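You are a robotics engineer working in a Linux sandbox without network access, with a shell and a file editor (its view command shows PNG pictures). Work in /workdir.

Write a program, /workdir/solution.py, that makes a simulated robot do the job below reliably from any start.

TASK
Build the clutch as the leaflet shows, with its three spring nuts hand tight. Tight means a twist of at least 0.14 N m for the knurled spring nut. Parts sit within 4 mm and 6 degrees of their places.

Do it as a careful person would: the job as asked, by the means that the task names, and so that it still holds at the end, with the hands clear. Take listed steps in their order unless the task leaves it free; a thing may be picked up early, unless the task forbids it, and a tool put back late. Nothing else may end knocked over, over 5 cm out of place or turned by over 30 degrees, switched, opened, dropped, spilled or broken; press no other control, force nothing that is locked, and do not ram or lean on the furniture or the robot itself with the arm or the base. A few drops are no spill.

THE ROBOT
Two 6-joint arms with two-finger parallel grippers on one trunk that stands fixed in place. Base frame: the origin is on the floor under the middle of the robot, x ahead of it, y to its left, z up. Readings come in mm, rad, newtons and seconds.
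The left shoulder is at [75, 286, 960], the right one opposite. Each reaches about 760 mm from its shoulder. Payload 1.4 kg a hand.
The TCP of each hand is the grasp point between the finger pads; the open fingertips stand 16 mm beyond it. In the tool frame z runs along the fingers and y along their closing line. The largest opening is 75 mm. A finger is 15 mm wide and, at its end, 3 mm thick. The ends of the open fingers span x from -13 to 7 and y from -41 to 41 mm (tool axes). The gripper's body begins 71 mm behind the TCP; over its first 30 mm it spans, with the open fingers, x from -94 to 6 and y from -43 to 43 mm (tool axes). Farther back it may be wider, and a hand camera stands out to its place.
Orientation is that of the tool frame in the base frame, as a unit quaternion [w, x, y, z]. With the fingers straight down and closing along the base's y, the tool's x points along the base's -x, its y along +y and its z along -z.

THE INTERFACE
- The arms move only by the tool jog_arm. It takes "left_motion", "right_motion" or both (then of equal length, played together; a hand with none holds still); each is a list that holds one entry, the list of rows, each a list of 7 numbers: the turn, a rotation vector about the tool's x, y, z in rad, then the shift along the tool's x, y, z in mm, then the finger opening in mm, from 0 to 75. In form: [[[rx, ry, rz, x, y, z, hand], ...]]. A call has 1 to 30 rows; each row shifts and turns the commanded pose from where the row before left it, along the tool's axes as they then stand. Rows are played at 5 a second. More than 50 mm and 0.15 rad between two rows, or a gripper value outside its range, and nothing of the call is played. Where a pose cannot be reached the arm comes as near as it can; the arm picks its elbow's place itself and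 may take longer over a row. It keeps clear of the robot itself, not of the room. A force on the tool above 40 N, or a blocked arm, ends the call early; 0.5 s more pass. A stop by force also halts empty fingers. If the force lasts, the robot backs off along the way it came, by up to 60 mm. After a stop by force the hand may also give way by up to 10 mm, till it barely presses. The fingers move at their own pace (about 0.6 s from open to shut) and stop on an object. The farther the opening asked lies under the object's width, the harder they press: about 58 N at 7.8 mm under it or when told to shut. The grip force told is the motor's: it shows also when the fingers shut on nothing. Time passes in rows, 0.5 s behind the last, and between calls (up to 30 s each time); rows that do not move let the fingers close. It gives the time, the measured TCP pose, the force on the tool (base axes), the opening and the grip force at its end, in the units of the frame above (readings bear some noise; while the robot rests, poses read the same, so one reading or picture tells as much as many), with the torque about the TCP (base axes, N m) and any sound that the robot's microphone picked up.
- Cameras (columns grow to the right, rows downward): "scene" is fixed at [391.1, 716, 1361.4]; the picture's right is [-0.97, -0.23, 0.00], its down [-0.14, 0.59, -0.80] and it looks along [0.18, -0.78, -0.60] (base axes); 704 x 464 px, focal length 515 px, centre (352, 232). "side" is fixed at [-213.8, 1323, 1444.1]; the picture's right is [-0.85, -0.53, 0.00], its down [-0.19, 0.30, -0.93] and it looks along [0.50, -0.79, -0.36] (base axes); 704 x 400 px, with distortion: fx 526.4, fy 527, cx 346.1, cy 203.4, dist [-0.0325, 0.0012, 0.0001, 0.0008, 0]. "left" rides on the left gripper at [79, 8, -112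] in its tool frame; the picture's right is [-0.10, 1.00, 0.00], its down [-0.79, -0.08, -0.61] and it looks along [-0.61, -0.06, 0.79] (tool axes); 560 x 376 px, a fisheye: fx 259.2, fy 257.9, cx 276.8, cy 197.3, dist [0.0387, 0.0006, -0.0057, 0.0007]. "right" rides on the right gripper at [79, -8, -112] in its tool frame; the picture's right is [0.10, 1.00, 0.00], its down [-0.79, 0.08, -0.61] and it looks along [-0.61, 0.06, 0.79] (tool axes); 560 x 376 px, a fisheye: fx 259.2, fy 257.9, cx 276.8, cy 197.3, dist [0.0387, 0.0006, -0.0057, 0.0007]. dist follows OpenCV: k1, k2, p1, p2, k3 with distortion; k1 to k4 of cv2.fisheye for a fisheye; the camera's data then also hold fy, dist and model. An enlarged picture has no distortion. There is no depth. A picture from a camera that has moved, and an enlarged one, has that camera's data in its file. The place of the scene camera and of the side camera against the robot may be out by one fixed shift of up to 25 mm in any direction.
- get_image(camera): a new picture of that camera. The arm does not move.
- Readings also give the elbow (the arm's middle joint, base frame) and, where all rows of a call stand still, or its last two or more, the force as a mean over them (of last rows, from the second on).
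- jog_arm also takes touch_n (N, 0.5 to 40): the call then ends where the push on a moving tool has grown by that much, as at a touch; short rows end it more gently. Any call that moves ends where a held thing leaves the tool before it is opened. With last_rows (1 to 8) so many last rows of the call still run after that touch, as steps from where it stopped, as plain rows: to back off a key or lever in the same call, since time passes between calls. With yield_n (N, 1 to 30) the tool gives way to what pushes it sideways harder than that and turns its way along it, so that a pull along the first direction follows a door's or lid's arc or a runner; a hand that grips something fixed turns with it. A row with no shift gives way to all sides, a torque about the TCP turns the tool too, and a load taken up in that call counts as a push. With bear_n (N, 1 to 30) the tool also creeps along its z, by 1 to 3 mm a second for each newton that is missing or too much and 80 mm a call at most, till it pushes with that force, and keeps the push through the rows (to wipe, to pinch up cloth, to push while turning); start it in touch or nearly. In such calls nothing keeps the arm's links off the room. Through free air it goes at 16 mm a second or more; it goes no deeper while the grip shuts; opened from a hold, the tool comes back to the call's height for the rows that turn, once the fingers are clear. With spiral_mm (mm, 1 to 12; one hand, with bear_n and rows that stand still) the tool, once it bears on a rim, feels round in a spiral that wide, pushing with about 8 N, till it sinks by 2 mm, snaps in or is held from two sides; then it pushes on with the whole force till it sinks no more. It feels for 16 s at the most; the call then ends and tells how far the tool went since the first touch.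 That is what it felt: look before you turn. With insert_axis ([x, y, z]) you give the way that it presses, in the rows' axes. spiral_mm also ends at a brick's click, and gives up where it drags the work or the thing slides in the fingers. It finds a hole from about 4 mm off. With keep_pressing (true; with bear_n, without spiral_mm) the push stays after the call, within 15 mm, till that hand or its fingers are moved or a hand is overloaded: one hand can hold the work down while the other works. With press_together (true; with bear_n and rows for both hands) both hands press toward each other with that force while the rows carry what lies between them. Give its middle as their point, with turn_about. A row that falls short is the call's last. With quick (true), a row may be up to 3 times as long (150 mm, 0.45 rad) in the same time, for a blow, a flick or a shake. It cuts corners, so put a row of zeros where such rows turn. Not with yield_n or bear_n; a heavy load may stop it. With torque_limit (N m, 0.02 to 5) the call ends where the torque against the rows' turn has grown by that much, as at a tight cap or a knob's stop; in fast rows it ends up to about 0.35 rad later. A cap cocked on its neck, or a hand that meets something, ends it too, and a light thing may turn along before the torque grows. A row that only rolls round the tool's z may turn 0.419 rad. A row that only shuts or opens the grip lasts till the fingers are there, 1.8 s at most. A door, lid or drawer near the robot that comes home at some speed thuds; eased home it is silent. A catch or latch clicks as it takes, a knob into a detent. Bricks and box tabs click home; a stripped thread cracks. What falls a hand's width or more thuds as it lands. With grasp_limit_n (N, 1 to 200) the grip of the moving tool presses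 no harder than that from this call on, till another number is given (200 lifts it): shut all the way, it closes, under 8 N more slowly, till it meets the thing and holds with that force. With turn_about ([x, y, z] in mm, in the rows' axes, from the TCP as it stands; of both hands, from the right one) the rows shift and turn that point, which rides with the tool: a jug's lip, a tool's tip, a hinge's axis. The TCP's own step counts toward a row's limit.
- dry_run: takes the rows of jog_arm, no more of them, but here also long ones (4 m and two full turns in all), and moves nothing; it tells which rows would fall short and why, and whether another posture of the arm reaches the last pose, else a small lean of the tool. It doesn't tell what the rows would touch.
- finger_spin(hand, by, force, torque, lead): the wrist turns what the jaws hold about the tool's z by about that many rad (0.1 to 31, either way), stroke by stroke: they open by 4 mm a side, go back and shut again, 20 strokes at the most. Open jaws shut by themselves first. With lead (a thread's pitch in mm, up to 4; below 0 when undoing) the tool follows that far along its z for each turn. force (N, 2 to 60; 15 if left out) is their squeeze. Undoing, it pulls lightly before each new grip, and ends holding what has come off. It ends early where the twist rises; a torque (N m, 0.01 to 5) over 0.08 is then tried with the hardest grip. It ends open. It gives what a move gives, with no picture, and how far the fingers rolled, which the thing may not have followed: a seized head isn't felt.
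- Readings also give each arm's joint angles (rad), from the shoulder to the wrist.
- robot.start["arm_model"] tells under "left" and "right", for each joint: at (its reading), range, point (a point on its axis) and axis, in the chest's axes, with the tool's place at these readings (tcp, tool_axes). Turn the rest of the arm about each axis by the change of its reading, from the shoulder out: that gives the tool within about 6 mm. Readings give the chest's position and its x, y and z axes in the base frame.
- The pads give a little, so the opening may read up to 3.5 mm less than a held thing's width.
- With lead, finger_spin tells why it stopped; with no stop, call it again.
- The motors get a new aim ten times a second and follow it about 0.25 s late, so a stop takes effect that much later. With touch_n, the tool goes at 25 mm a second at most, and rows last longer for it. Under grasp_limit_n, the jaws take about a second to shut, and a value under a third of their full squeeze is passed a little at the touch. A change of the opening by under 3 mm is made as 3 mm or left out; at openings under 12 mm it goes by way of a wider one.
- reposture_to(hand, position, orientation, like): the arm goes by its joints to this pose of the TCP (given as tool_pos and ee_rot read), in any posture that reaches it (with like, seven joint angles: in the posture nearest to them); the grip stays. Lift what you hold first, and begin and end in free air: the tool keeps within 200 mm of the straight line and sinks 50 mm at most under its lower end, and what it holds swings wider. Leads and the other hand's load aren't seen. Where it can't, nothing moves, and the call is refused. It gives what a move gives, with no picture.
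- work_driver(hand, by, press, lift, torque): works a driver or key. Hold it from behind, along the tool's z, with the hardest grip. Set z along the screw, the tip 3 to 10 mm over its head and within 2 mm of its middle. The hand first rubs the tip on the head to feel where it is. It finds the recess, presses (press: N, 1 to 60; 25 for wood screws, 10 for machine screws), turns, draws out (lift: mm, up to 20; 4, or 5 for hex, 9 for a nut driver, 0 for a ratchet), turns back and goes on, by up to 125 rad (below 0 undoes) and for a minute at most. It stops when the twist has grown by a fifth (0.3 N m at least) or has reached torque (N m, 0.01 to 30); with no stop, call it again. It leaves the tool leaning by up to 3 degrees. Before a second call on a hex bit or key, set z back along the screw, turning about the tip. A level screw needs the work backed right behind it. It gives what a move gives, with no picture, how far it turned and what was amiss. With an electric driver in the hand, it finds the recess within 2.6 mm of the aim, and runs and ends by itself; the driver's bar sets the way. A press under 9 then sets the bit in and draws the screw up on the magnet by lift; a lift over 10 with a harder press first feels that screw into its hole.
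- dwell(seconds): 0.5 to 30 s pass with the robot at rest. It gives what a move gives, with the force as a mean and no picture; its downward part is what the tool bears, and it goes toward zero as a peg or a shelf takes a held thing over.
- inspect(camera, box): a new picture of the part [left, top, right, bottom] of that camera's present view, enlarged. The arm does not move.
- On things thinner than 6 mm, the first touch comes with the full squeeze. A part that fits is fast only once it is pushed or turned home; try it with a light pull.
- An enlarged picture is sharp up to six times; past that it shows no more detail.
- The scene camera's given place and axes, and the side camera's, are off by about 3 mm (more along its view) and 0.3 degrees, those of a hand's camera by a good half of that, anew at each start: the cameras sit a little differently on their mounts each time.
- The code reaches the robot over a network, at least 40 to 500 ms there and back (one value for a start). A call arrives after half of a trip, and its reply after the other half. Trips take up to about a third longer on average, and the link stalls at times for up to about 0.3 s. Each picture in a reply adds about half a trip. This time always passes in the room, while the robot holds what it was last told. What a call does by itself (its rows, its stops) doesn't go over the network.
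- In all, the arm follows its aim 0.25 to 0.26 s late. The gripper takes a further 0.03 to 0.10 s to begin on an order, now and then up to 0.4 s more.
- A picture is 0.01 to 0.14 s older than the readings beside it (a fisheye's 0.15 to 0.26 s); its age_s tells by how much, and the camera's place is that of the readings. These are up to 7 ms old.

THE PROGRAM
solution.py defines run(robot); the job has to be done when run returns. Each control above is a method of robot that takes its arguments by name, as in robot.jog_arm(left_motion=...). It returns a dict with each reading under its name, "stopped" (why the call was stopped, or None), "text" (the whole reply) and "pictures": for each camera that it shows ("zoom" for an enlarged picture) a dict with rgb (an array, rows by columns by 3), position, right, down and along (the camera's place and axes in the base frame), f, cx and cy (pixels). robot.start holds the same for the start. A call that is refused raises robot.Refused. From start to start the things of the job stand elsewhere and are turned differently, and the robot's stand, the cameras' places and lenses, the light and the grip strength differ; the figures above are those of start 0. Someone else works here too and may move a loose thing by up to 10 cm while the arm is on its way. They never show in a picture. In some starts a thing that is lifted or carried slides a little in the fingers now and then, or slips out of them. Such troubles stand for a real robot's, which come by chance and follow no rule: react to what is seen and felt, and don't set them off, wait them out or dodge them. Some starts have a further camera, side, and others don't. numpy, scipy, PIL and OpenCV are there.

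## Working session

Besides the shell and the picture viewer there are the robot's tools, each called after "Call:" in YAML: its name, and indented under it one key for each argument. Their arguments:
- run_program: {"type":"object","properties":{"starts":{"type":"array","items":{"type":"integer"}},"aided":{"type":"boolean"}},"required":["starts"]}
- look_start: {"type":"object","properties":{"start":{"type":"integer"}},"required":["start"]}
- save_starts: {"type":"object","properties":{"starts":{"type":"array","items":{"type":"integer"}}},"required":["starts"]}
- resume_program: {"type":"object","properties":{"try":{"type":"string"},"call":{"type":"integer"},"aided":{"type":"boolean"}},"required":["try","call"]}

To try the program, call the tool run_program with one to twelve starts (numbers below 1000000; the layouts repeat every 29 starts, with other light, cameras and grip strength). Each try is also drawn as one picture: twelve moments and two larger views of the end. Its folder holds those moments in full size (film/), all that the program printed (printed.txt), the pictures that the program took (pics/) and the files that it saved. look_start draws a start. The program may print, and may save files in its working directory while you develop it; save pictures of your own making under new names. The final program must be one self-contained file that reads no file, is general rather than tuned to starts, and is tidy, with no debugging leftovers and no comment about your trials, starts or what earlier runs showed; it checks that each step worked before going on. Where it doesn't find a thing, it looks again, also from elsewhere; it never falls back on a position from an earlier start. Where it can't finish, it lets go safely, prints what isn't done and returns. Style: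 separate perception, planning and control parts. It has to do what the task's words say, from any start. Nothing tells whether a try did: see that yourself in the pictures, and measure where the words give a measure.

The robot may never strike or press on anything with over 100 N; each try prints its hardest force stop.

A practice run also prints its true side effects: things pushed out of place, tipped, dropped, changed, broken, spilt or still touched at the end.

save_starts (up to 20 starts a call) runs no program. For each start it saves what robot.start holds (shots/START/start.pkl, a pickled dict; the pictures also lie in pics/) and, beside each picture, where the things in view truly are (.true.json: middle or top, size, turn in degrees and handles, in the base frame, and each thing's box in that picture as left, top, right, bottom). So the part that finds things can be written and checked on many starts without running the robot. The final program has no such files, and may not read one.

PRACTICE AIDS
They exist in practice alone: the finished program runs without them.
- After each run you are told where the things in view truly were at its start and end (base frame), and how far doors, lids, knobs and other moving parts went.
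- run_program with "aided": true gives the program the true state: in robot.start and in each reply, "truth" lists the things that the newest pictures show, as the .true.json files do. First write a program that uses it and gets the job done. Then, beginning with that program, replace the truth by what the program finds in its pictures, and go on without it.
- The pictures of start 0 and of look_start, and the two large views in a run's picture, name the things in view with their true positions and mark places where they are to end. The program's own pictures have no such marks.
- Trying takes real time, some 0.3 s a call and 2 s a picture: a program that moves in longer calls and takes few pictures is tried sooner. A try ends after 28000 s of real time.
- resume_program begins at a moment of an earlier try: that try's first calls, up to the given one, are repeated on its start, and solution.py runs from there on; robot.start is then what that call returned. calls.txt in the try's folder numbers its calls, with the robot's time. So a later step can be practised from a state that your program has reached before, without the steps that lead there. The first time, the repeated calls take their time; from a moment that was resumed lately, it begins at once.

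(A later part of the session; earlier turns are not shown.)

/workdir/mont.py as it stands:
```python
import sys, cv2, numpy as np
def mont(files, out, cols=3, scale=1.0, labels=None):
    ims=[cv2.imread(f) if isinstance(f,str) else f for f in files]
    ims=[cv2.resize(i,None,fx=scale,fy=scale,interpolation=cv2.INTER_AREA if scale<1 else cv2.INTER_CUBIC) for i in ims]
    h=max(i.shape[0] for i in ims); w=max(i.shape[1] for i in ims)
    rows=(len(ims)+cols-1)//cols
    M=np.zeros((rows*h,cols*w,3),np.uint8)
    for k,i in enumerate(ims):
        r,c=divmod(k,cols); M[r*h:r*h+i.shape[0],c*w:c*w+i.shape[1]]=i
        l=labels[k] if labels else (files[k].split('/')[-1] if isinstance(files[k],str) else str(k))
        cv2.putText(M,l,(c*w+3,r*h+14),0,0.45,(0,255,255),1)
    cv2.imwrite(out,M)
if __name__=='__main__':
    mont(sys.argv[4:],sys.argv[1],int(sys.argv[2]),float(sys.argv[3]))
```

```bash
cd /workdir && cat src/j_job.py src/f_plan.py
```

```text
from i_work import *


# ======================================================================================
# THE JOB
# ======================================================================================
class Hopeless(Exception):
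    """The job cannot be finished."""


MISHAPS = (Trouble, ArithmeticError, LookupError, RuntimeError, ValueError, cv2.error)


class Job:
    def __init__(self, robot):
        self.rig = Rig(robot)
        self.world = World(self.rig.estimator)
        self.scout = Scout(self.rig, self.world)
        self.planner = Planner(self.rig.arms.values(), self.world)
        self.worker = Worker(self.rig, self.world, self.scout, self.planner)
        self.lost = None

    def choose(self, shape):
        """The loose part to move next: the handiest one of a shape, or what is in its way."""
        world, lost, self.lost = self.world, self.lost, None
        if lost:
            self.scout.search(*lost)
        if all(thing.shape is not shape for thing in world.loose):
            self.scout.search([shape])

        def rank(thing):
            in_place = world.rest_height(thing) == RAIL_Z if shape in PLATES else world.rest_height(thing) is None
            return not world.on_clutch(thing), thing.failures // 2, in_place, thing.failures, -thing.middle[1]
        things = sorted((thing for thing in world.loose if thing.shape is shape), key=rank)
        if not things:
            raise Hopeless(f"no {shape.name} was found")
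        free = [thing for thing in things if not world.lying_on(thing)]
        strays = [thing for thing in world.loose if world.on_clutch(thing) and thing.shape is not shape]
        return (strays or free or world.lying_on(things[0]))[0]

    @staticmethod
    def guesses(shape, seat, release):
        """Poses that a part may have after it was let go: in its seat, stuck at the entry, or jammed askew."""
        home = frame(seat[:3, 3], rot_z(yaw_of(release)))
        rise = ENTRIES[shape][0] - seat[2, 3]
        poses = [home, shifted(home, rise * UP)]
        if shape in PLATES:
            poses += [turned(shifted(home, rise / 2 * UP), rise / 115 * heading(a)) for a in np.arange(6) * np.pi / 3]
        if shape is CUP:
            poses += [turned(shifted(home, (rise - 2.0) * UP), rad(15) * heading(a)) for a in np.arange(6) * np.pi / 3]
            poses += [frame(release[:3, 3])]
        if shape is SPRING:
            poses += [home @ frame(R=rot_z(a)) for a in rad([120, -120])]
        return poses

    def confirm(self, arm, thing, seat, release, slipped):
        """The pose in the basket of a part that has left the hand there; it must be in its seat.

        An empty seat looks much like its part, so a part that slipped from the hand has to show more plainly."""
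        world, shape = self.world, thing.shape
        world.forget(thing)
        least = 0.6 if slipped and shape is not SPRING else 0.48
        pose = self.scout.find_seated(arm, shape, self.guesses(shape, seat, release), least)
        tell("seated", world, thing, world.basket @ seat)  # DEV
        if at_home(pose, seat):
            return pose
        if pose is None:
            raise Lost(f"the {shape.name} is not in its seat", world.basket[:3, 3])
        thing.pose = world.basket @ pose
        world.loose.append(thing)
        raise Trouble(f"the {shape.name} has not gone home")

    def screw_down(self, nut, pose):
        """Run a nut down its stud and tighten it, until it is both tight and seen to be down."""
        seat = frame([*pose[:2, 3], NUT_SEAT])
        for _ in range(6):
            nut.pose = self.world.basket @ frame([*seat[:2, 3], pose[2, 3]])
            try:
                arm, tool, stroke = self.worker.run_down(nut)
                tight = self.worker.tighten(arm, tool, nut.pose[:3, 3], stroke)
            except MISHAPS as trouble:
                log("TROUBLE", trouble, "" if isinstance(trouble, Trouble) else "CRASH " + traceback.format_exc())  # DEV
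                arm, tight = self.scout.nearest_arm(nut.middle), False
            self.worker.withdraw()
            self.world.forget(nut)
            pose = self.scout.find_seated(arm, NUT, [shifted(seat, h * UP) for h in (0, 3, 6)])
            log("TIGHT", tight)  # DEV
            if pose is None:
                raise Lost("a nut has come off its stud", nut.middle)
            if tight and abs(pose[2, 3] - NUT_SEAT) < 1.2:
                return seat
        raise Hopeless("a nut does not go down its stud")

    def move_part(self, thing, seat):
        """Move a part once: into its seat, to where it can be gripped better, or (without a seat) out of the way."""
        world, shape = self.world, thing.shape
        self.scout.study(thing)
        move, rest = self.planner.next_move(thing, seat)
        if move is None:
            raise Trouble(f"the {shape.name} cannot be gripped")
        log("MOVE", shape.name, fpose(thing.pose), move.arm.name, "cost", move.cost, "pitch %.0f" % deg(np.arccos(-move.pick.tool[2, 2])), "rest", rest is not None and fpose(rest))  # DEV
        self.worker.pick(move, thing)
        if rest is not None:
            return self.worker.put_down(move.arm, thing, move.grip.width, rest)
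        try:
            release, slipped = self.worker.insert(move.arm, thing, move.grip.width, seat), False
        except Lost:
            release, slipped = inv(world.basket) @ world.part, True
            if norm((release - seat)[:2, 3]) > 12:
                raise
            self.worker.withdraw()
        pose = self.confirm(move.arm, thing, seat, release, slipped)
        if shape is NUT:
            seat = pose = self.screw_down(thing, frame([*seat[:2, 3], pose[2, 3]]))
        world.built.append((shape, frame([*pose[:2, 3], seat[2, 3]], rot_z(yaw_of(pose)))))

    def recover(self, thing, trouble):
        """Free the hands after a step went wrong, and note where to look for a part that was lost."""
        for _ in range(3):
            log("TROUBLE", trouble, "" if isinstance(trouble, Trouble) else "CRASH " + "".join(traceback.format_exception(trouble)))  # DEV
            if isinstance(trouble, Lost):
                self.world.forget(thing)
                self.lost = [thing.shape], trouble.place
            try:
                for arm in self.rig.arms.values():
                    if arm.load:
                        self.worker.unload(arm, thing)
                return self.worker.withdraw()
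            except MISHAPS as further:
                trouble = further
        raise Hopeless(str(trouble))

    def fit_next(self):
        """Fit the next part of the leaflet, in as many moves and tries as it takes."""
        count, troubled = len(self.world.built), False
        for _ in range(16):
            thing = None
            try:
                if troubled:
                    self.scout.check_basket()
                thing, troubled = self.choose(LEAFLET[count]), False
                self.move_part(thing, self.planner.seat(thing.shape) if thing.shape is LEAFLET[count] else None)
            except MISHAPS as trouble:
                troubled = True
                if thing:
                    thing.failures += 1
                self.recover(thing, trouble)
            if len(self.world.built) > count:
                return
        raise Hopeless(f"the {LEAFLET[count].name} could not be fitted")

    def assemble(self):
        while len(self.world.built) < len(LEAFLET):
            checkpoint(self, len(self.world.built))  # DEV
            self.fit_next()

    def clear_hands(self):
        """Set down whatever is still held, and take both hands away from the work."""
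        for arm in self.rig.arms.values():
            try:
                if arm.load:
                    self.worker.abandon(arm)
                arm.park()
            except MISHAPS as trouble:
                print(f"The {arm.name} hand was not parked: {trouble}")


def run(robot):
    job = Job(robot)
    try:
        job.scout.survey()
        log("SURVEYED", "missing", [s.name for s in job.world.missing(KINDS)])  # DEV
        job.assemble()
    except (Hopeless, *MISHAPS) as trouble:
        log("GAVE UP", trouble, "" if isinstance(trouble, (Trouble, Hopeless)) else "CRASH " + traceback.format_exc())  # DEV
        left = collections.Counter(shape.name for shape in LEAFLET[len(job.world.built):])
        print(f"Not done, as {trouble}. Not fitted:", ", ".join(f"{count} x {name}" for name, count in left.items()))
    job.clear_hands()
from e_world import *


# ======================================================================================
# PLANNING 1: where to look from
# ======================================================================================
CLEAR_Z = TABLE_Z + 125.0
ARMS_APART = 165.0
ARM_STAND_X, ARM_STAND_Z = 180.0, 870.0


def tool_axes(azimuth, pitch):
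    """Fingers that lean from straight down by pitch toward the azimuth, and close level."""
    return rot_z(azimuth) @ rot([0, -pitch, 0]) @ np.diag([-1.0, 1.0, -1.0])


def lowest(poses, points):
    """The height of the lowest of some points that ride with each pose."""
    return (poses[..., 2, :3] @ points.T).min(-1) + poses[..., 2, 3]


def apart(first, second):
    return float(np.linalg.norm(first[:, None] - second, axis=2).min())


def sightline(bearing, elevation):
    return np.cos(elevation) * heading(bearing) + np.sin(elevation) * UP


def viewpoint(arm, target, radius, wished, distance, avoided=None):
    """A tool pose above the work whose camera sees a disc from near a wished direction and distance."""
    turns = np.array([tool_axes(arm.azimuth_of(target) + a, p)
                      for a in rad(np.arange(-100, 101, 10)) for p in rad(np.arange(-32, 41, 8))])
    least = max(np.arctan(radius / distance), rad(10))
    rays = unit([(-np.tan(least + more), np.tan(aside), 1.0) for more in rad([0, 6, 12]) for aside in rad([0, -18, 18])])
    turn, ray, factor = (a.ravel() for a in np.meshgrid(range(len(turns)), range(len(rays)), [1, 1.12, 1.25, 1.45]))
    R, ray = turns[turn], rays[ray]
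    poses = frames(target - np.einsum("nij,nj->ni", R, arm.mount[:3, 3] + distance * factor[:, None] * ray), R)
    q, margin = arm.postures(poses)
    cost = (np.arccos(np.clip(-np.einsum("nij,nj->ni", R, ray) @ wished, -1, 1)) + np.log(factor)
            + np.maximum(0.3 - margin, 0) + 0.2 * np.abs(ray[:, 1]) + 0.6 * np.abs(ray[:, 0] + 0.25)
            + 0.05 * np.abs(q[:, 5]) + 0.03 * np.abs(q - arm.q).max(1))
    usable = np.flatnonzero((margin > 0.12) & (lowest(poses, arm.outline) > CLEAR_Z))
    for i in usable[np.argsort(cost[usable])]:
        if avoided is None or apart(arm.kinematics.skeleton(q[i]), avoided) > ARMS_APART:
            return poses[i]
    return None


# ======================================================================================
# PLANNING 2: how to hold a part, and how to get it from where it is to where it goes
# ======================================================================================
Grip = collections.namedtuple("Grip", "pose width cost grounded", defaults=(0.0, False))
Hold = collections.namedtuple("Hold", "cost tool part opening")
Move = collections.namedtuple("Move", "cost arm grip pick place")
NO_HOLD = Hold(np.inf, None, None, None)


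def axis_grips(height, pad, width, pitches, azimuths=(0,)):
    """Grips across the axis at a height, with a point of the pads (x, z) there."""
    turns = [tool_axes(rad(a), rad(p)) for a in azimuths for p in pitches]
    return [Grip(frame(height * UP - R @ [pad[0], 0.0, pad[1]], R), width) for R in turns]


def end_grips(shape):
    """Grips along the axis, for a part that lies with its side against something."""
    turns = [rot([side * np.pi / 2, 0, 0]) for side in (-1, 1)]
    return [Grip(frame(shape.height / 2 * UP - R @ [PAD[0], 0.0, depth], R), shape.height, cost)
            for R in turns for depth, cost in ((11.0, 1.5), (17.0, 2.0))]


def ring_grips(radius, width, thickness, azimuth=0.0):
    """Grips across a ring's width with the pads' contact centred on a radius.

    The fingertips bite below the ring or, failing that, slide in on the ground that it lies on."""
    grips = []
    outline = np.array([(FINGER_BACK, 0, FINGER_END), (FINGER_FRONT, 0, FINGER_END), (-26.0, 0, -10.8), (7.5, 0, -10.8)])
    for side, pitch, (bite, risk) in itertools.product((-1, 1), range(5, 61, 5), ((5.5, 0.0), (4.0, 0.6), (-0.5, 1.5))):
        ahead, _, up = (outline @ tool_axes(0.0, rad(pitch)).T).T
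        level = up[0] + bite + thickness / 2
        contact = (np.interp(level, up[:3], ahead[:3]) + np.interp(level, up[::3], ahead[::3])) / 2
        facing = azimuth + side * np.pi / 2
        position = polar(radius, azimuth, thickness / 2 - level) - contact * heading(facing)
        grips.append(Grip(frame(position, tool_axes(facing, rad(pitch))), width, risk, bite < 0))
    return grips


ANY_PITCH = range(-180, 180, 5)
GRIPS = {FRICTION: ring_grips(49.7, 13.5, 3.0, rad(22.5)),
         STEEL: ring_grips(49.2, 13.0, 2.0),
         PRESSURE: axis_grips(22.0, (2.5, 12.0), 15.5, range(0, 66, 5), range(0, 120, 10)),
         LIFTER: axis_grips(17.0, (2.0, 10.5), 15.5, ANY_PITCH),
         CUP: (axis_grips(21.3, (1.5, 9.0), 25.0, range(-115, 116, 5))
               + axis_grips(8.0, (2.5, 12.0), 21.0, range(120, 241, 5))),
         SPRING: axis_grips(25.0, (2.5, 12.0), 15.5, range(-90, 91, 5)),
         NUT: (axis_grips(9.0, (2.5, 12.0), 18.3, range(-90, 91, 5))
               + axis_grips(4.1, (2.5, 12.0), 18.3, range(95, 266, 5)))}
GRIPS.update({shape: GRIPS[shape] + end_grips(shape) for shape in LYING})
HIGHEST_DROP = {FRICTION: 34.0, STEEL: 32.0, LIFTER: 10.0, PRESSURE: 7.0, CUP: 15.0, SPRING: 14.0, NUT: 0.0}
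NUT_OPENING = 28.0
SAFE_LEAN = {FRICTION: 14.0, STEEL: 14.0, CUP: 18.0, NUT: 30.0, SPRING: 7.0}


class Room:
    """What a hand has to keep clear of near a point."""

    def __init__(self, world, centre, but=None):
        near = [(shape, pose) for shape, pose in world.solids(but) if norm((pose[:3, 3] - centre)[:2]) < 220 + shape.radius]
        self.solids = [(shape, inv(pose), shape.bounds(pose)[:, 2].max(), shape.middle(pose)) for shape, pose in near]
        self.cloud = np.vstack([np.zeros((0, 3))] + [apply(pose, shape.cloud) for shape, pose in near])
        self.back = world.bench()[:, 0].max()

    def clearance(self, tool, opening):
        """The hand's least distance from anything, beyond the berths that its pieces want; 6 mm is plenty."""
        model = hand(round(opening))
        corners, berths = apply(tool, model.corners.reshape(-1, 3)), np.repeat(model.BERTHS, 8)
        low = corners[:, 2] - berths
        least = min(6.0, low.min() - TABLE_Z, self.back - corners[:, 0].max())
        for shape, back, top, middle in self.solids:
            near = (low < top + 6) & (np.linalg.norm(corners - middle, axis=1) < shape.radius + shape.height / 2 + 10)
            if near.any():
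                least = min(least, (shape.distance(apply(back, corners[near])) - berths[near]).min())
        if least < -1:
            return least
        points = apply(inv(tool), self.cloud[self.cloud[:, 2] > low.min() - 6])
        return min(least, model.clearance(points[(points[:, 2] < 22) & (np.abs(points[:, 1]) < 55)]))


def strain(arm, tools):
    """What tool poses cost an arm, which must also be able to rise from them; infinite if out of its reach."""
    corners = hand(30).corners.reshape(-1, 3)
    ahead, heights = (tools[..., i, :3] @ corners.T + tools[..., i, 3:] for i in (0, 2))
    bottom, off_stand = heights.min(-1), np.maximum(ahead - ARM_STAND_X, heights - ARM_STAND_Z).min(-1)
    q, margin = arm.postures(tools)
    raised = frames(tools[..., :3, 3] + np.maximum(CLEAR_Z + 20 - bottom, 0)[..., None] * UP, tools[..., :3, :3])
    margin = np.minimum(margin, arm.postures(raised)[1] + 0.03)
    pitch = np.arccos(np.clip(-tools[..., 2, 2], -1, 1))
    cost = 4 * np.maximum(0.25 - margin, 0) + 0.1 * np.abs(q[..., 5]) + 0.5 * np.maximum(pitch - rad(25), 0)
    cost = cost + 0.03 * np.maximum(30 - off_stand, 0)
    return np.where((margin > 0.055) & (bottom > TABLE_Z - 35) & (off_stand > 0), cost, np.inf)


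class Site:
    """The ways for an arm to hold a shape at one pose, with each of some grips.

    The part may be let go up to a drop above the pose, or leaning. The hand also has to clear a sweep about the vertical."""

    def __init__(self, arm, room, shape, pose, grips, spares, drop=0.0, leans=(0.0,), sweep=()):
        self.room, self.grips, self.spares, self.drop, self.sweep, self.pivot = room, grips, spares, drop, sweep, pose[:3, 3]
        self.least = 0.3
        held = np.array([grip.pose for grip in grips])[:, None]
        tools = np.concatenate([self.leaning(pose @ shape.turns @ held, rad(lean), shape.radius) for lean in leans], 1)
        self.tools, self.known = tools, {}
        self.costs = np.max([strain(arm, turned(np.eye(4), a * UP, self.pivot) @ tools) for a in (0.0, *sweep)], 0)
        self.costs += np.repeat(np.abs(leans) / (np.abs(leans).max() + 1e-9), len(shape.turns))

    def leaning(self, tools, angle, radius):
        """Tool poses turned about their closing line through the part's foot, which stays clear of the floor."""
        R = Rotation.from_rotvec(angle * tools[..., :3, 1].reshape(-1, 3)).as_matrix().reshape(tools.shape[:2] + (3, 3))
        return frames(self.pivot + radius * abs(np.sin(angle)) * UP - R @ self.pivot, R) @ tools

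    def clearance(self, tool, opening, width):
        least = self.room.clearance(tool, opening)
        others = [turned(tool, a * UP, self.pivot) for a in self.sweep] + [shifted(tool, h * UP) for h in (8, 20)]
        for other, gap in [(tool, width)] + [(other, opening) for other in others]:
            least = min(least, self.room.clearance(other, gap)) if least > self.least else least
        return least

    def best(self, k):
        """The best hold with grip k."""
        if k not in self.known:
            grip, best, found = self.grips[k], NO_HOLD, 0
            for i in np.argsort(self.costs[k]):
                if self.costs[k, i] >= best.cost or found >= 6:
                    break
                hold = min((self.fitted(grip, self.tools[k, i], self.costs[k, i], spare) for spare in self.spares),
                           key=lambda other: other.cost)
                best, found = min(best, hold, key=lambda other: other.cost), found + (hold is not NO_HOLD)
            self.known[k] = best
        return self.known[k]

    def fitted(self, grip, tool, cost, spare):
        """A hold at the height, up to the allowed drop, that best trades the drop against the hand's room."""
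        best, rise, opening = NO_HOLD, 0.0, grip.width + spare
        while True:
            raised = shifted(tool, rise * UP)
            clear = self.clearance(raised, opening, grip.width)
            total = cost + 0.06 * rise + 0.35 * max(2.5 - clear, 0) + 0.08 * (max(self.spares) - spare)
            if clear > self.least and total < best.cost:
                best = Hold(total, raised, raised @ inv(grip.pose), opening)
            if clear > 2.3 or rise >= self.drop:
                return best
            rise = min(rise + max(2.0 - clear, 0.8), self.drop)


class Planner:
    def __init__(self, arms, world):
        self.arms, self.world = list(arms), world

    def pick_site(self, arm, thing, pose):
        room = Room(self.world, pose[:3, 3], but=thing)
        return Site(arm, room, thing.shape, pose, GRIPS[thing.shape], (13.0, 8.0))

    def seat_site(self, arm, thing, seat, grips):
        pose, shape = self.world.basket @ seat, thing.shape
        return Site(arm, Room(self.world, pose[:3, 3], but=thing), shape, pose, grips, (7.0,), HIGHEST_DROP[shape],
                    sweep=rad([-20.0, -40.0]) if shape is NUT else ())

    def rest_site(self, arm, thing, pose, grips):
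        lean = SAFE_LEAN.get(thing.shape, 0.0) * (tilt_of(pose) < 0.1)
        return Site(arm, Room(self.world, pose[:3, 3], but=thing), thing.shape, pose, grips, (8.0,), 3.0,
                    lean * np.array([0, -0.5, 0.5, -1, 1]) if lean else (0.0,))

    @staticmethod
    def link(arm, source, target):
        """The best move between two sites, or None."""
        own = np.array([grip.cost for grip in source.grips])
        bounds, best, found = own + source.costs.min(1) + target.costs.min(1), None, 0
        for k in np.argsort(bounds):
            if bounds[k] >= (best.cost if best else np.inf) or found >= 8:
                break
            if source.best(k) is not NO_HOLD and target.best(k) is not NO_HOLD:
                cost, found = own[k] + source.best(k).cost + target.best(k).cost, found + 1
                if not best or cost < best.cost:
                    best = Move(cost, arm, source.grips[k], source.best(k), target.best(k))
        return best

    def picks(self, thing, pose):
        sites = [(arm, self.pick_site(arm, thing, way)) for arm in self.arms for way in thing.shape.ways_up(pose)]
        return [(arm, site) for arm, site in sites if np.isfinite(site.costs).any()]

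    def cheapest(self, picks, target):
        """The best move from any of some pick sites to the site that a function gives for an arm."""
        targets = {arm: target(arm) for arm in {arm for arm, _ in picks}}
        moves = (self.link(arm, site, targets[arm]) for arm, site in picks)
        return min(filter(None, moves), key=lambda move: move.cost, default=None)

    def to_seat(self, thing, picks, seat):
        return self.cheapest(picks, lambda arm: self.seat_site(arm, thing, seat, GRIPS[thing.shape]))

    def to_rest(self, thing, picks, pose):
        return self.cheapest(picks, lambda arm: self.rest_site(arm, thing, pose, GRIPS[thing.shape]))

    def free_spots(self, thing):
        """Places to put a thing down: a plate on free rails, a small part on flat ground near either arm or both."""
        world, others = self.world, self.world.solids(but=thing)
        if thing.shape in PLATES:
            return sorted(world.rests(but=thing), key=lambda rest: norm(rest - thing.middle))
        trays = [(shape, pose) for shape, pose in others if isinstance(shape, Tray)]
        grid = list(itertools.product(range(-165, 126, 12), range(-165, 166, 12), [0]))
        points = np.vstack([apply(pose, grid) for _, pose in trays])
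        points[:, 2] = world.floor(points)
        cloud = np.vstack([apply(pose, shape.cloud) for shape, pose in others])
        room = cKDTree(cloud[:, :2]).query(points[:, :2])[0]
        points, room = points[(room > 19) & (points[:, 2] < TRAY_Z + 1)], room[(room > 19) & (points[:, 2] < TRAY_Z + 1)]
        reach = np.array([np.linalg.norm((points - arm.kinematics.base)[:, :2], axis=1) for arm in self.arms])
        own = np.argmin([norm((thing.middle - arm.kinematics.base)[:2]) for arm in self.arms])
        spots = []
        for cost, count in ((np.abs(reach[own] - 400), 3), (reach.max(0), 2), (np.abs(reach[1 - own] - 400), 1)):
            cost = cost - 3 * np.minimum(room, 35)
            for _ in range(count):
                spots.append(points[cost.argmin()])
                cost = cost + 1000 * (np.linalg.norm(points - spots[-1], axis=1) < 45)
        return spots

    def standing(self, thing):
        return [frame(spot) for spot in self.free_spots(thing)]

    def lying(self, thing):
        """Poses in which a small part would lie on the free spots, the ones across the arms' reach first."""
        shape, poses = thing.shape, []
        asides = rad([90, -90, 60, -60, 120, -120, 30, -30, 150, -150, 0, 180])
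        for aside, spot in itertools.product(asides, self.free_spots(thing)[:2]):
            arm = min(self.arms, key=lambda arm: norm((spot - arm.kinematics.base)[:2]))
            pose = frame(R=rot_z(arm.azimuth_of(spot) + aside) @ rot([0, rad(LYING[shape]), 0]))
            poses.append(shifted(pose, spot - [*shape.middle(pose)[:2], lowest(pose, shape.cloud)]))
        return poses

    def next_move(self, thing, seat):
        """The move that seats a thing, or else one that puts it down in a better way; and that resting pose.

        Without a seat, any free spot will do."""
        picks = self.picks(thing, thing.pose)
        direct = None if seat is None else self.to_seat(thing, picks, seat)
        if direct or not picks:
            return direct, None
        handy = [pose for pose in self.standing(thing)
                 if seat is None or self.to_seat(thing, self.picks(thing, pose), seat)]
        for pose in handy:
            move = self.to_rest(thing, picks, pose)
            if move:
                return move, pose
        fallback = None, None
        for pose in self.lying(thing) if thing.shape in LYING else []:
            move = self.to_rest(thing, picks, pose)
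            if move:
                later = self.picks(thing, pose)
                if any(self.to_rest(thing, later, upright) for upright in handy[:3]):
                    return move, pose
                fallback = fallback if fallback[0] else (move, pose)
        return fallback

    def placing(self, arm, thing, width, seat=None, rest=None):
        """The best hold for letting go of the held thing at a seat or a resting pose.

        As the thing sits in the hand a little off the plan, this may use up the plan's reserves."""
        grips = [Grip(inv(self.world.estimator.local("part")), width)]
        site = self.seat_site(arm, thing, seat, grips) if rest is None else self.rest_site(arm, thing, rest, grips)
        site.least, site.drop = -0.9, 1.25 * site.drop
        return None if site.best(0) is NO_HOLD else site.best(0)

    def dumping(self, arm, thing, lean):
        """A free spot, and the tool pose that brings whatever the hand holds down to the ground there."""
        held = thing.shape.middle(self.world.estimator.local("part"))
        for spot, pitch in itertools.product(self.free_spots(thing), rad([15, 30, 45, 0])):
            R = rot(lean * heading(arm.azimuth_of(spot))) @ tool_axes(arm.azimuth_of(spot), pitch)
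            tool = frame(spot - [*(R @ held)[:2], lowest(frame(R=R), arm.outline) - 2.0], R)
            if np.isfinite(strain(arm, tool)) and Room(self.world, spot, but=thing).clearance(tool, arm.gap + 15) > 0:
                return spot, tool
        return None, None

    def seat(self, shape):
        """Where the next part of a shape goes, in the basket's frame; a nut is first set on its stud's end."""
        built = self.world.built
        stack = FLOOR + sum(other.height for other, _ in built if other in (FRICTION, STEEL))
        if shape in PLATES or shape is LIFTER:
            return frame((FLOOR if shape is LIFTER else stack) * UP)
        plate = next(pose for other, pose in built if other is PRESSURE)
        done = [pose[:2, 3] for other, pose in built if other is shape]
        stud = next(stud for stud in STUDS if all(norm(place - stud[:2]) > 10 for place in done))
        guides = [pose[:3, 3] for other, pose in built if other is CUP] if shape is SPRING else apply(plate, STUDS)
        guide = min(guides, key=lambda point: norm((point - stud)[:2]))
        share, height = {CUP: (0.6, CUP_SEAT), SPRING: (1.0, CUP_SEAT + 1.5), NUT: (0.0, NUT_START)}[shape]
        return frame([*(stud + share * (guide - stud))[:2], height])

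    def strokes(self, nut, berth, widest=rad(90)):
        """The arm, its grip at the start of a clockwise stroke and the angle of the stroke that turns a nut best."""
        pose = frame([*nut.pose[:2, 3], TABLE_Z + NUT_SEAT])
        room, step, best = Room(self.world, pose[:3, 3], but=nut), rad(5), (-np.inf, None, None, 0.0)
        for arm, pitch in itertools.product(self.arms, range(5, 71, 5)):
            azimuths = deg(arm.azimuth_of(pose[:3, 3])) + np.arange(70, -71, -5)
            grips = np.array([grip.pose for grip in axis_grips(10.5, (1.5, 10.0), 18.3, [pitch], azimuths)])
            costs, run = strain(arm, pose @ grips), []
            for i in range(len(grips)):
                free = costs[i] < 1.1 and room.clearance(pose @ grips[i], NUT_OPENING) > berth
                run = (run + [i])[-int(widest / step) - 1:] if free else []
                worth = step * len(run) - 0.5 * costs[run].max(initial=0.0)
                if len(run) > 4 + berth and worth > best[0]:
                    best = worth, arm, grips[run[0]], step * (len(run) - 1)
        return best[1] and best[1:]
```

```bash
cd /workdir && cat src/h_look.py; ls runs/033_start1470/pics/*.png | tail -14 | xargs -n1 basename | tr '\n' ' '; python3 mont.py tmp/m.png 4 0.6 $(ls runs/033_start1470/pics/*.png | tail -8)
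```

```text
from g_control import *


# ======================================================================================
# CONTROL 2: going to look
# ======================================================================================
BENCH = np.array([600.0, 0.0, TABLE_Z]), (220, 300)
TRAY_ASIDE = 255.0
FAINT_MATCH = 0.04


def disc(centre, radius, heights=(0.0,)):
    return np.array([centre + polar(radius, a, z) for a in np.arange(12) * np.pi / 6 for z in heights])


def at_home(pose, seat):
    return pose is not None and norm(pose[:2, 3] - seat[:2, 3]) < 3 and abs(pose[2, 3] - seat[2, 3]) < 2.2 \
        and tilt_of(pose) < rad(4)


class Scout:
    def __init__(self, rig, world):
        self.rig, self.world = rig, world

    def look_from(self, arm, target, radius, distance, elevation_deg=90.0, aside_deg=0.0):
        """Bring a hand's camera over a target, or toward the arm's own base and aside from there."""
        wished = sightline(arm.azimuth_of(target) + np.pi + rad(aside_deg), rad(elevation_deg))
        for factor in (1.0, 1.6):
            pose = viewpoint(arm, target, radius, wished, factor * distance)
            if pose is not None:
                return arm.travel(pose)
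        raise Trouble(f"the {arm.name} hand has no place to look from")

    def basket_view(self, camera, padding=6.0):
        return self.rig.zoom(camera, disc(self.world.basket[:3, 3], 68, (35, 95)), padding)

    def find_basket(self):
        for camera in ("scene", "right", "left", "side"):
            if camera in self.rig.arms:
                self.look_from(self.rig.arms[camera], BENCH[0], 200, 400, 65)
            elif camera not in self.rig.fixed:
                continue
            for guess in scan(self.rig.picture(camera), BASKET, *BENCH, rad(np.arange(0, 90, 10)), count=4):
                if self.find_basket_near(camera, guess[:3, 3], 24):
                    return
        raise Trouble("the basket was not found")

    def find_basket_near(self, camera, centre, reach):
        """The basket's stand is square: its studs tell how it is turned, or else how it stood before."""
        world, view = self.world, self.rig.zoom(camera, disc(centre, 86 + reach, (0, 90)), 5)
        if view is None:
            return False
        guess = scan(view, BASKET, centre, (reach, reach), rad(np.arange(0, 90, 3)), count=1)[0]
        guesses = [turned(guess, i * np.pi / 2 * UP) for i in range(4)]
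        if any(shape is PRESSURE for shape, _ in world.built):
            guesses = [min(guesses, key=lambda pose: abs(wrap(yaw_of(pose) - yaw_of(world.basket))))]
        return world.discover(view, BASKET, guesses, 0.45)

    def check_basket(self):
        """Find the basket anew if it is no longer where it was."""
        centre = self.world.basket[:3, 3] * [1, 1, 0] + TABLE_Z * UP
        arm = self.nearest_arm(centre)
        self.look_from(arm, centre + 50 * UP, 110, 300, 65)
        if not self.world.sight(self.basket_view(arm.name, 20), BASKET) and not self.find_basket_near(arm.name, centre, 60):
            for arm in self.rig.arms.values():
                arm.park()
            self.find_basket()

    def calibrate(self, arm):
        """Learn an arm's errors from the basket, seen from several sides."""
        seen = 0
        for distance, elevation, aside in ((330, 65, 0), (260, 50, 40), (250, 45, -35), (300, 75, 0), (280, 55, 15)):
            self.look_from(arm, self.world.basket[:3, 3] + 50 * UP, 80, distance, elevation, aside)
            seen += bool(self.world.sight(self.basket_view(arm.name, 8 if seen else 45), BASKET))
            if seen == 3:
                return
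        raise Trouble(f"the {arm.name} hand does not see the basket")

    def find_tray(self, tray, arm):
        centre = self.world.basket[:3, 3] + [0, TRAY_ASIDE * np.sign(arm.kinematics.base[1]), 0]
        for distance, aside in ((400, 0), (450, 30), (450, -30)):
            self.look_from(arm, centre - [20, 0, 0], 185, distance, 90 - abs(aside), 3 * aside)
            view = self.rig.zoom(arm.name, disc(centre, 215), 0)
            guesses = scan(view, tray, centre, (90, 90), rad(np.arange(-15, 16, 2.5)), count=2)
            if self.world.discover(view, tray, guesses, 0.4):
                return view
        raise Trouble(f"the {tray.name} was not found")

    def examine(self, arm, centre, radius):
        """Bring the map up to date around a centre; what is new in a wide view is identified in a close one."""
        world, view = self.world, self.rig.zoom(arm.name, disc(centre, radius + 20), 0)
        if view is None:
            return
        for tray in (PARTS_TRAY, PLATE_TRAY):
            if tray in world.fixtures and norm((self.rig.estimator.pose(tray.name)[:3, 3] - centre)[:2]) < radius + 120:
                world.sight(view, tray)
        keep(f"{CALLS[0]:03d}_wide", view, solids=[(s.name, p) for s, p in world.solids()], centre=centre, radius=radius)  # DEV
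        world.recheck(view)
        self.find_plates(arm, view, centre, radius)
        self.find_small(arm, view)

    def find_plates(self, arm, view, centre, radius):
        """Identify missing plates on the rails, and then wherever edges show that nothing known explains."""
        world = self.world
        for rest in world.rests():
            if world.missing(PLATES) and view.shows(disc(rest, 56), 0.6):
                self.identify(identify_plate, arm, rest, 80, world.missing(PLATES), 0.6)
        if not world.missing(PLATES):
            return
        rests, misses = plate_rests(world, grid(centre, (radius, radius), 4.0)), 0
        while world.missing(PLATES) and misses < 3:
            field = world.strange_edges(view, 2.0 * view.scale_at(centre))
            score, pose = max((likeliest_plate(view, field, shape, rests, 7.5) for shape in world.missing(PLATES)),
                              key=lambda match: match[0])
            log("rims", np.round(pose[:3, 3]), score)  # DEV
            if score < FAINT_MATCH:
                return
            rests = rests[np.linalg.norm(rests[:, :3, 3] - pose[:3, 3], axis=1) > 15]
            misses += not self.identify(identify_plate, arm, pose[:3, 3], 80, world.missing(PLATES), 0.6)

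    def find_small(self, arm, view):
        """Identify what stands out from the ground; a kind that is not missing needs a better fit."""
        world, tried = self.world, []
        while len(tried) < 16:
            patches = [(point, kinds) for point, kinds in Contrast(view, world).patches()
                       if kinds and view.shows(disc(point, 15)) and all(norm(point - p) > 6 for p in tried)]
            if not patches:
                break
            point, kinds = patches[0]
            tried.append(point)
            kinds = [shape for shape in kinds if world.missing([shape]) or any(t.shape is shape for t in world.loose)]
            if kinds:
                self.identify(identify_small, arm, point, 36, kinds, 0.45)

    def identify(self, method, arm, point, radius, shapes, least):
        world, view = self.world, self.rig.zoom(arm.name, disc(point, radius), 0)
        if view is not None:
            keep(f"{CALLS[0]:03d}_{method.__name__}", view, solids=[(s.name, p) for s, p in self.world.solids()], point=point, shapes=[s.name for s in shapes])  # DEV
            score, thing = method(world, view, point, shapes)
            log(snap(method.__name__, view, [(thing.shape, thing.pose)] if thing else []), method.__name__, score, thing and thing.shape.name, thing and fpose(thing.pose))  # DEV
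            if thing and score > (least if world.missing([thing.shape]) else 0.6):
                world.loose.append(thing)
                return True
        return False

    def nearest_arm(self, point):
        return min(self.rig.arms.values(), key=lambda arm: norm((point - arm.kinematics.base)[:2]))

    def survey(self):
        """Find the basket and the trays, get to know both arms, and map the parts."""
        for arm in self.rig.arms.values():
            self.rig.calibrate_mount(arm)
        self.find_basket()
        for tray, arm in zip((PLATE_TRAY, PARTS_TRAY), (self.rig.arms["left"], self.rig.arms["right"])):
            arm.other.park()
            self.calibrate(arm)
            self.find_tray(tray, arm)
            self.examine(arm, self.rig.estimator.pose(tray.name)[:3, 3], 170)
        self.search(KINDS, rounds=1)

    def search(self, shapes, near=None, rounds=3):
        """Look over the bench, first near a point if there is one, until no piece of some shapes is missing."""
        world, basket = self.world, self.world.basket[:3, 3]
        parts, plates = (self.rig.estimator.pose(tray.name) for tray in (PARTS_TRAY, PLATE_TRAY))
        stations = [*apply(parts, [(-100, 90, 0), (-100, -80, 0), (70, -80, 0), (70, 90, 0), (-130, 230, 0)]),
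                    *apply(plates, [(70, -90, 0), (70, 80, 0), (-100, 80, 0), (-100, -90, 0)]), basket]
        if near is not None:
            spot = np.r_[near[:2], TABLE_Z]
            stations = [spot] + sorted(stations, key=lambda station: norm(station - spot))
        for elevation, aside in ((90, 0), (60, 70), (60, -70))[:rounds]:
            for station in stations:
                if not world.missing(shapes):
                    return
                log("search", [s.name for s in world.missing(shapes)], np.round(station))  # DEV
                if station is basket:
                    self.search_basket(aside / 3)
                else:
                    self.search_from(self.nearest_arm(station), station, elevation, aside)

    def search_from(self, arm, station, elevation_deg, aside_deg):
        self.look_from(arm, station, 125, 310, elevation_deg, aside_deg)
        if norm(station - self.world.basket[:3, 3]) < 220:
            self.world.sight(self.basket_view(arm.name), BASKET)
        self.examine(arm, station, 130)

    def search_basket(self, aside_deg):
        """Look on and around the basket from both sides and from the front, as it hides what lies behind it."""
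        world, views, centre = self.world, [], self.world.basket[:3, 3]
        for arm, aside in ((self.rig.arms["left"], -45), (self.rig.arms["right"], 45), (self.nearest_arm(centre), 0)):
            arm.other.park()
            self.look_from(arm, centre + 30 * UP, 135, 330, 55, aside + aside_deg)
            view = self.rig.zoom(arm.name, disc(centre, 150, (0, 70)), 0)
            if world.sight(view, BASKET):
                views.append(view)
                if not world.missing(PLATES):
                    self.find_small(arm, view)
        for shape in world.missing(PLATES) if views else []:
            fit = fallen_plate(world, views, centre, 124, shape)
            [keep(f"fallen{CALLS[0]:03d}_{i}", v, solids=[(s.name, p) for s, p in world.solids()], shape=shape.name, truth=TRUTH[0]) for i, v in enumerate(views)]  # DEV
            log("fallen", [snap("fallen", v, [(shape, fit.pose)], blockers=world.solids()) for v in views], shape.name, fit.quality, fit.count, fpose(fit.pose))  # DEV
            if fit.quality > 0.52 and fit.count > 150 and not world.taken(shape, fit.pose):
                world.loose.append(Thing(shape, fit.pose))

    def part_view(self, camera, padding=9.0):
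        return self.rig.zoom(camera, self.world.followed.shape.bounds(self.world.part), padding)

    def study(self, thing):
        """Look closely at a thing and its neighbours, and from more sides if it is not plain how it rests."""
        world, arm, middle = self.world, self.nearest_arm(thing.middle), thing.middle
        world.unfollow()
        self.look_from(arm, middle, 60 + thing.shape.radius, 250, 80)
        if world.on_clutch(thing):
            world.sight(self.basket_view(arm.name), BASKET)
        self.examine(arm, np.r_[middle[:2], TABLE_Z], 60 + thing.shape.radius)
        if thing not in world.loose:
            raise Lost(f"the {thing.shape.name} is no longer where it was", middle)
        world.follow(thing)
        seen = [self.close_look(arm, thing)]
        for aside in (-60, 60, 0):
            if any(seen) and (world.rest_height(thing) is not None or len(seen) > 2):
                break
            self.look_from(arm, middle, 20 + thing.shape.radius, 190, 50 if aside else 38, aside)
            self.sight_fixtures(arm, middle)
            seen.append(self.close_look(arm, thing))
        world.unfollow()
        if not any(seen):
            raise Lost(f"the {thing.shape.name} is not what it seemed", middle)
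        world.follow(thing)

    def close_look(self, arm, thing):
        view = self.part_view(arm.name)
        if view:
            self.world.reconsider(view)
        return self.world.sight(view, thing)

    def sight_fixtures(self, arm, point):
        """Tie a hand's camera to the fixtures near a point."""
        view = self.rig.zoom(arm.name, disc(np.r_[point[:2], TABLE_Z], 120), 0)
        for fixture in self.world.fixtures:
            if norm((self.rig.estimator.pose(fixture.name)[:3, 3] - point)[:2]) < (130 if fixture is BASKET else 230):
                self.world.sight(view, fixture)

    def post_witness(self, arm, tools):
        """Have the other hand's camera watch the basket, clear of an arm that will take some tool poses."""
        witness, target = arm.other, self.world.basket[:3, 3] + 75 * UP
        postures = np.vstack([arm.q, arm.postures(np.array(tools))[0]])
        postures = np.vstack([np.linspace(a, b, 4) for a, b in zip(postures, postures[1:])])
        avoided = np.vstack([arm.kinematics.skeleton(q) for q in postures])
        watching = norm(witness.camera[:3, 3] - target) < 430 and self.rig.register(witness.lens).shows(disc(target, 65))
        if not watching or apart(witness.skeleton, avoided) < ARMS_APART - 10:
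            wished = sightline(np.sign(witness.kinematics.base[1]) * rad(100), rad(38))
            pose = viewpoint(witness, target, 75, wished, 290, avoided)
            witness.park() if pose is None else witness.travel(pose)

    def watch(self, arm, cameras=()):
        """Sight the basket and the followed part from an arm's own camera and from others.

        Tell whether both are there, or None if the basket is and the part is hidden."""
        world, thing, seen = self.world, self.world.followed, set()
        for camera in (arm.name, *cameras):
            lens = self.rig.register(self.rig.arms[camera].lens)
            if camera != arm.name and len(lens.outline(thing.shape, world.part, world.solids(but=thing))[0]) < 50:
                continue
            both = np.vstack([disc(world.basket[:3, 3], 68, (35, 95)), thing.shape.bounds(world.part)])
            view = self.rig.zoom(camera, both, 5)
            if world.sight(view, BASKET):
                close_up = camera == arm.name and thing.shape not in PLATES
                seen.add(world.sight(self.part_view(camera) if close_up else view, thing))
        return None if seen == {None} else True in seen

    def find_seated(self, arm, shape, guesses, least=0.48):
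        """A part's pose in the basket's frame, or None; it is looked at from more sides unless it is at the first guess."""
        pose = None
        for aside in (0, 45, -45):
            found = self.fit_seated(arm, shape, guesses, least, aside)
            pose = pose if found is None else found
            if at_home(pose, guesses[0]):
                break
        return pose

    def fit_seated(self, arm, shape, guesses, least, aside_deg):
        """The pose near one of some guesses at which a part shows best in the hands' cameras."""
        world = self.world
        self.look_from(arm, world.basket[:3, 3] + 60 * UP, 75, 215, 60, aside_deg)
        views = [view for view in map(self.basket_view, self.rig.arms) if world.sight(view, BASKET)]
        if not views:
            return self.check_basket()
        for view in views:
            view.pose = self.rig.estimator.camera(view)
        keep(f"seated{len(world.built)}_{CALLS[0]}", views[0], others=[(v.camera, cv2.imencode('.png', v.rgb)[1], v.pose, v.focal, v.centre) for v in views[1:]], shape=shape.name, guesses=guesses, basket=world.basket, solids=[(s.name, p) for s, p in world.solids()])  # DEV
        covariance = spread([1.5, 1.5, 2.0], [2.5, 2.5, 90 if shape is SPRING else 2.0])
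        fits = [refine(views, shape, world.basket @ guess, world.basket @ guess, covariance, world.solids(), WIDE)
                for guess in guesses]
        best = max(fits, key=lambda fit: fit.score + 0.04 * at_home(inv(world.basket) @ fit.pose, guesses[0]))
        log("seated", [snap("seated", v, [(shape, best.pose)], blockers=world.solids()) for v in views], " ".join("%.2f(%.0f,t%.0f)" % (f.quality, f.pose[2, 3] - TABLE_Z, deg(tilt_of(f.pose))) for f in fits), fpose(inv(world.basket) @ best.pose))  # DEV
        return inv(world.basket) @ best.pose if best.quality > least else None
579_zoom.png 580_zoom.png 590_zoom.png 592_zoom.png 593_zoom.png 604_zoom.png 606_zoom.png 607_zoom.png 617_zoom.png 619_zoom.png 620_zoom.png 630_zoom.png 633_zoom.png 634_zoom.png 
```

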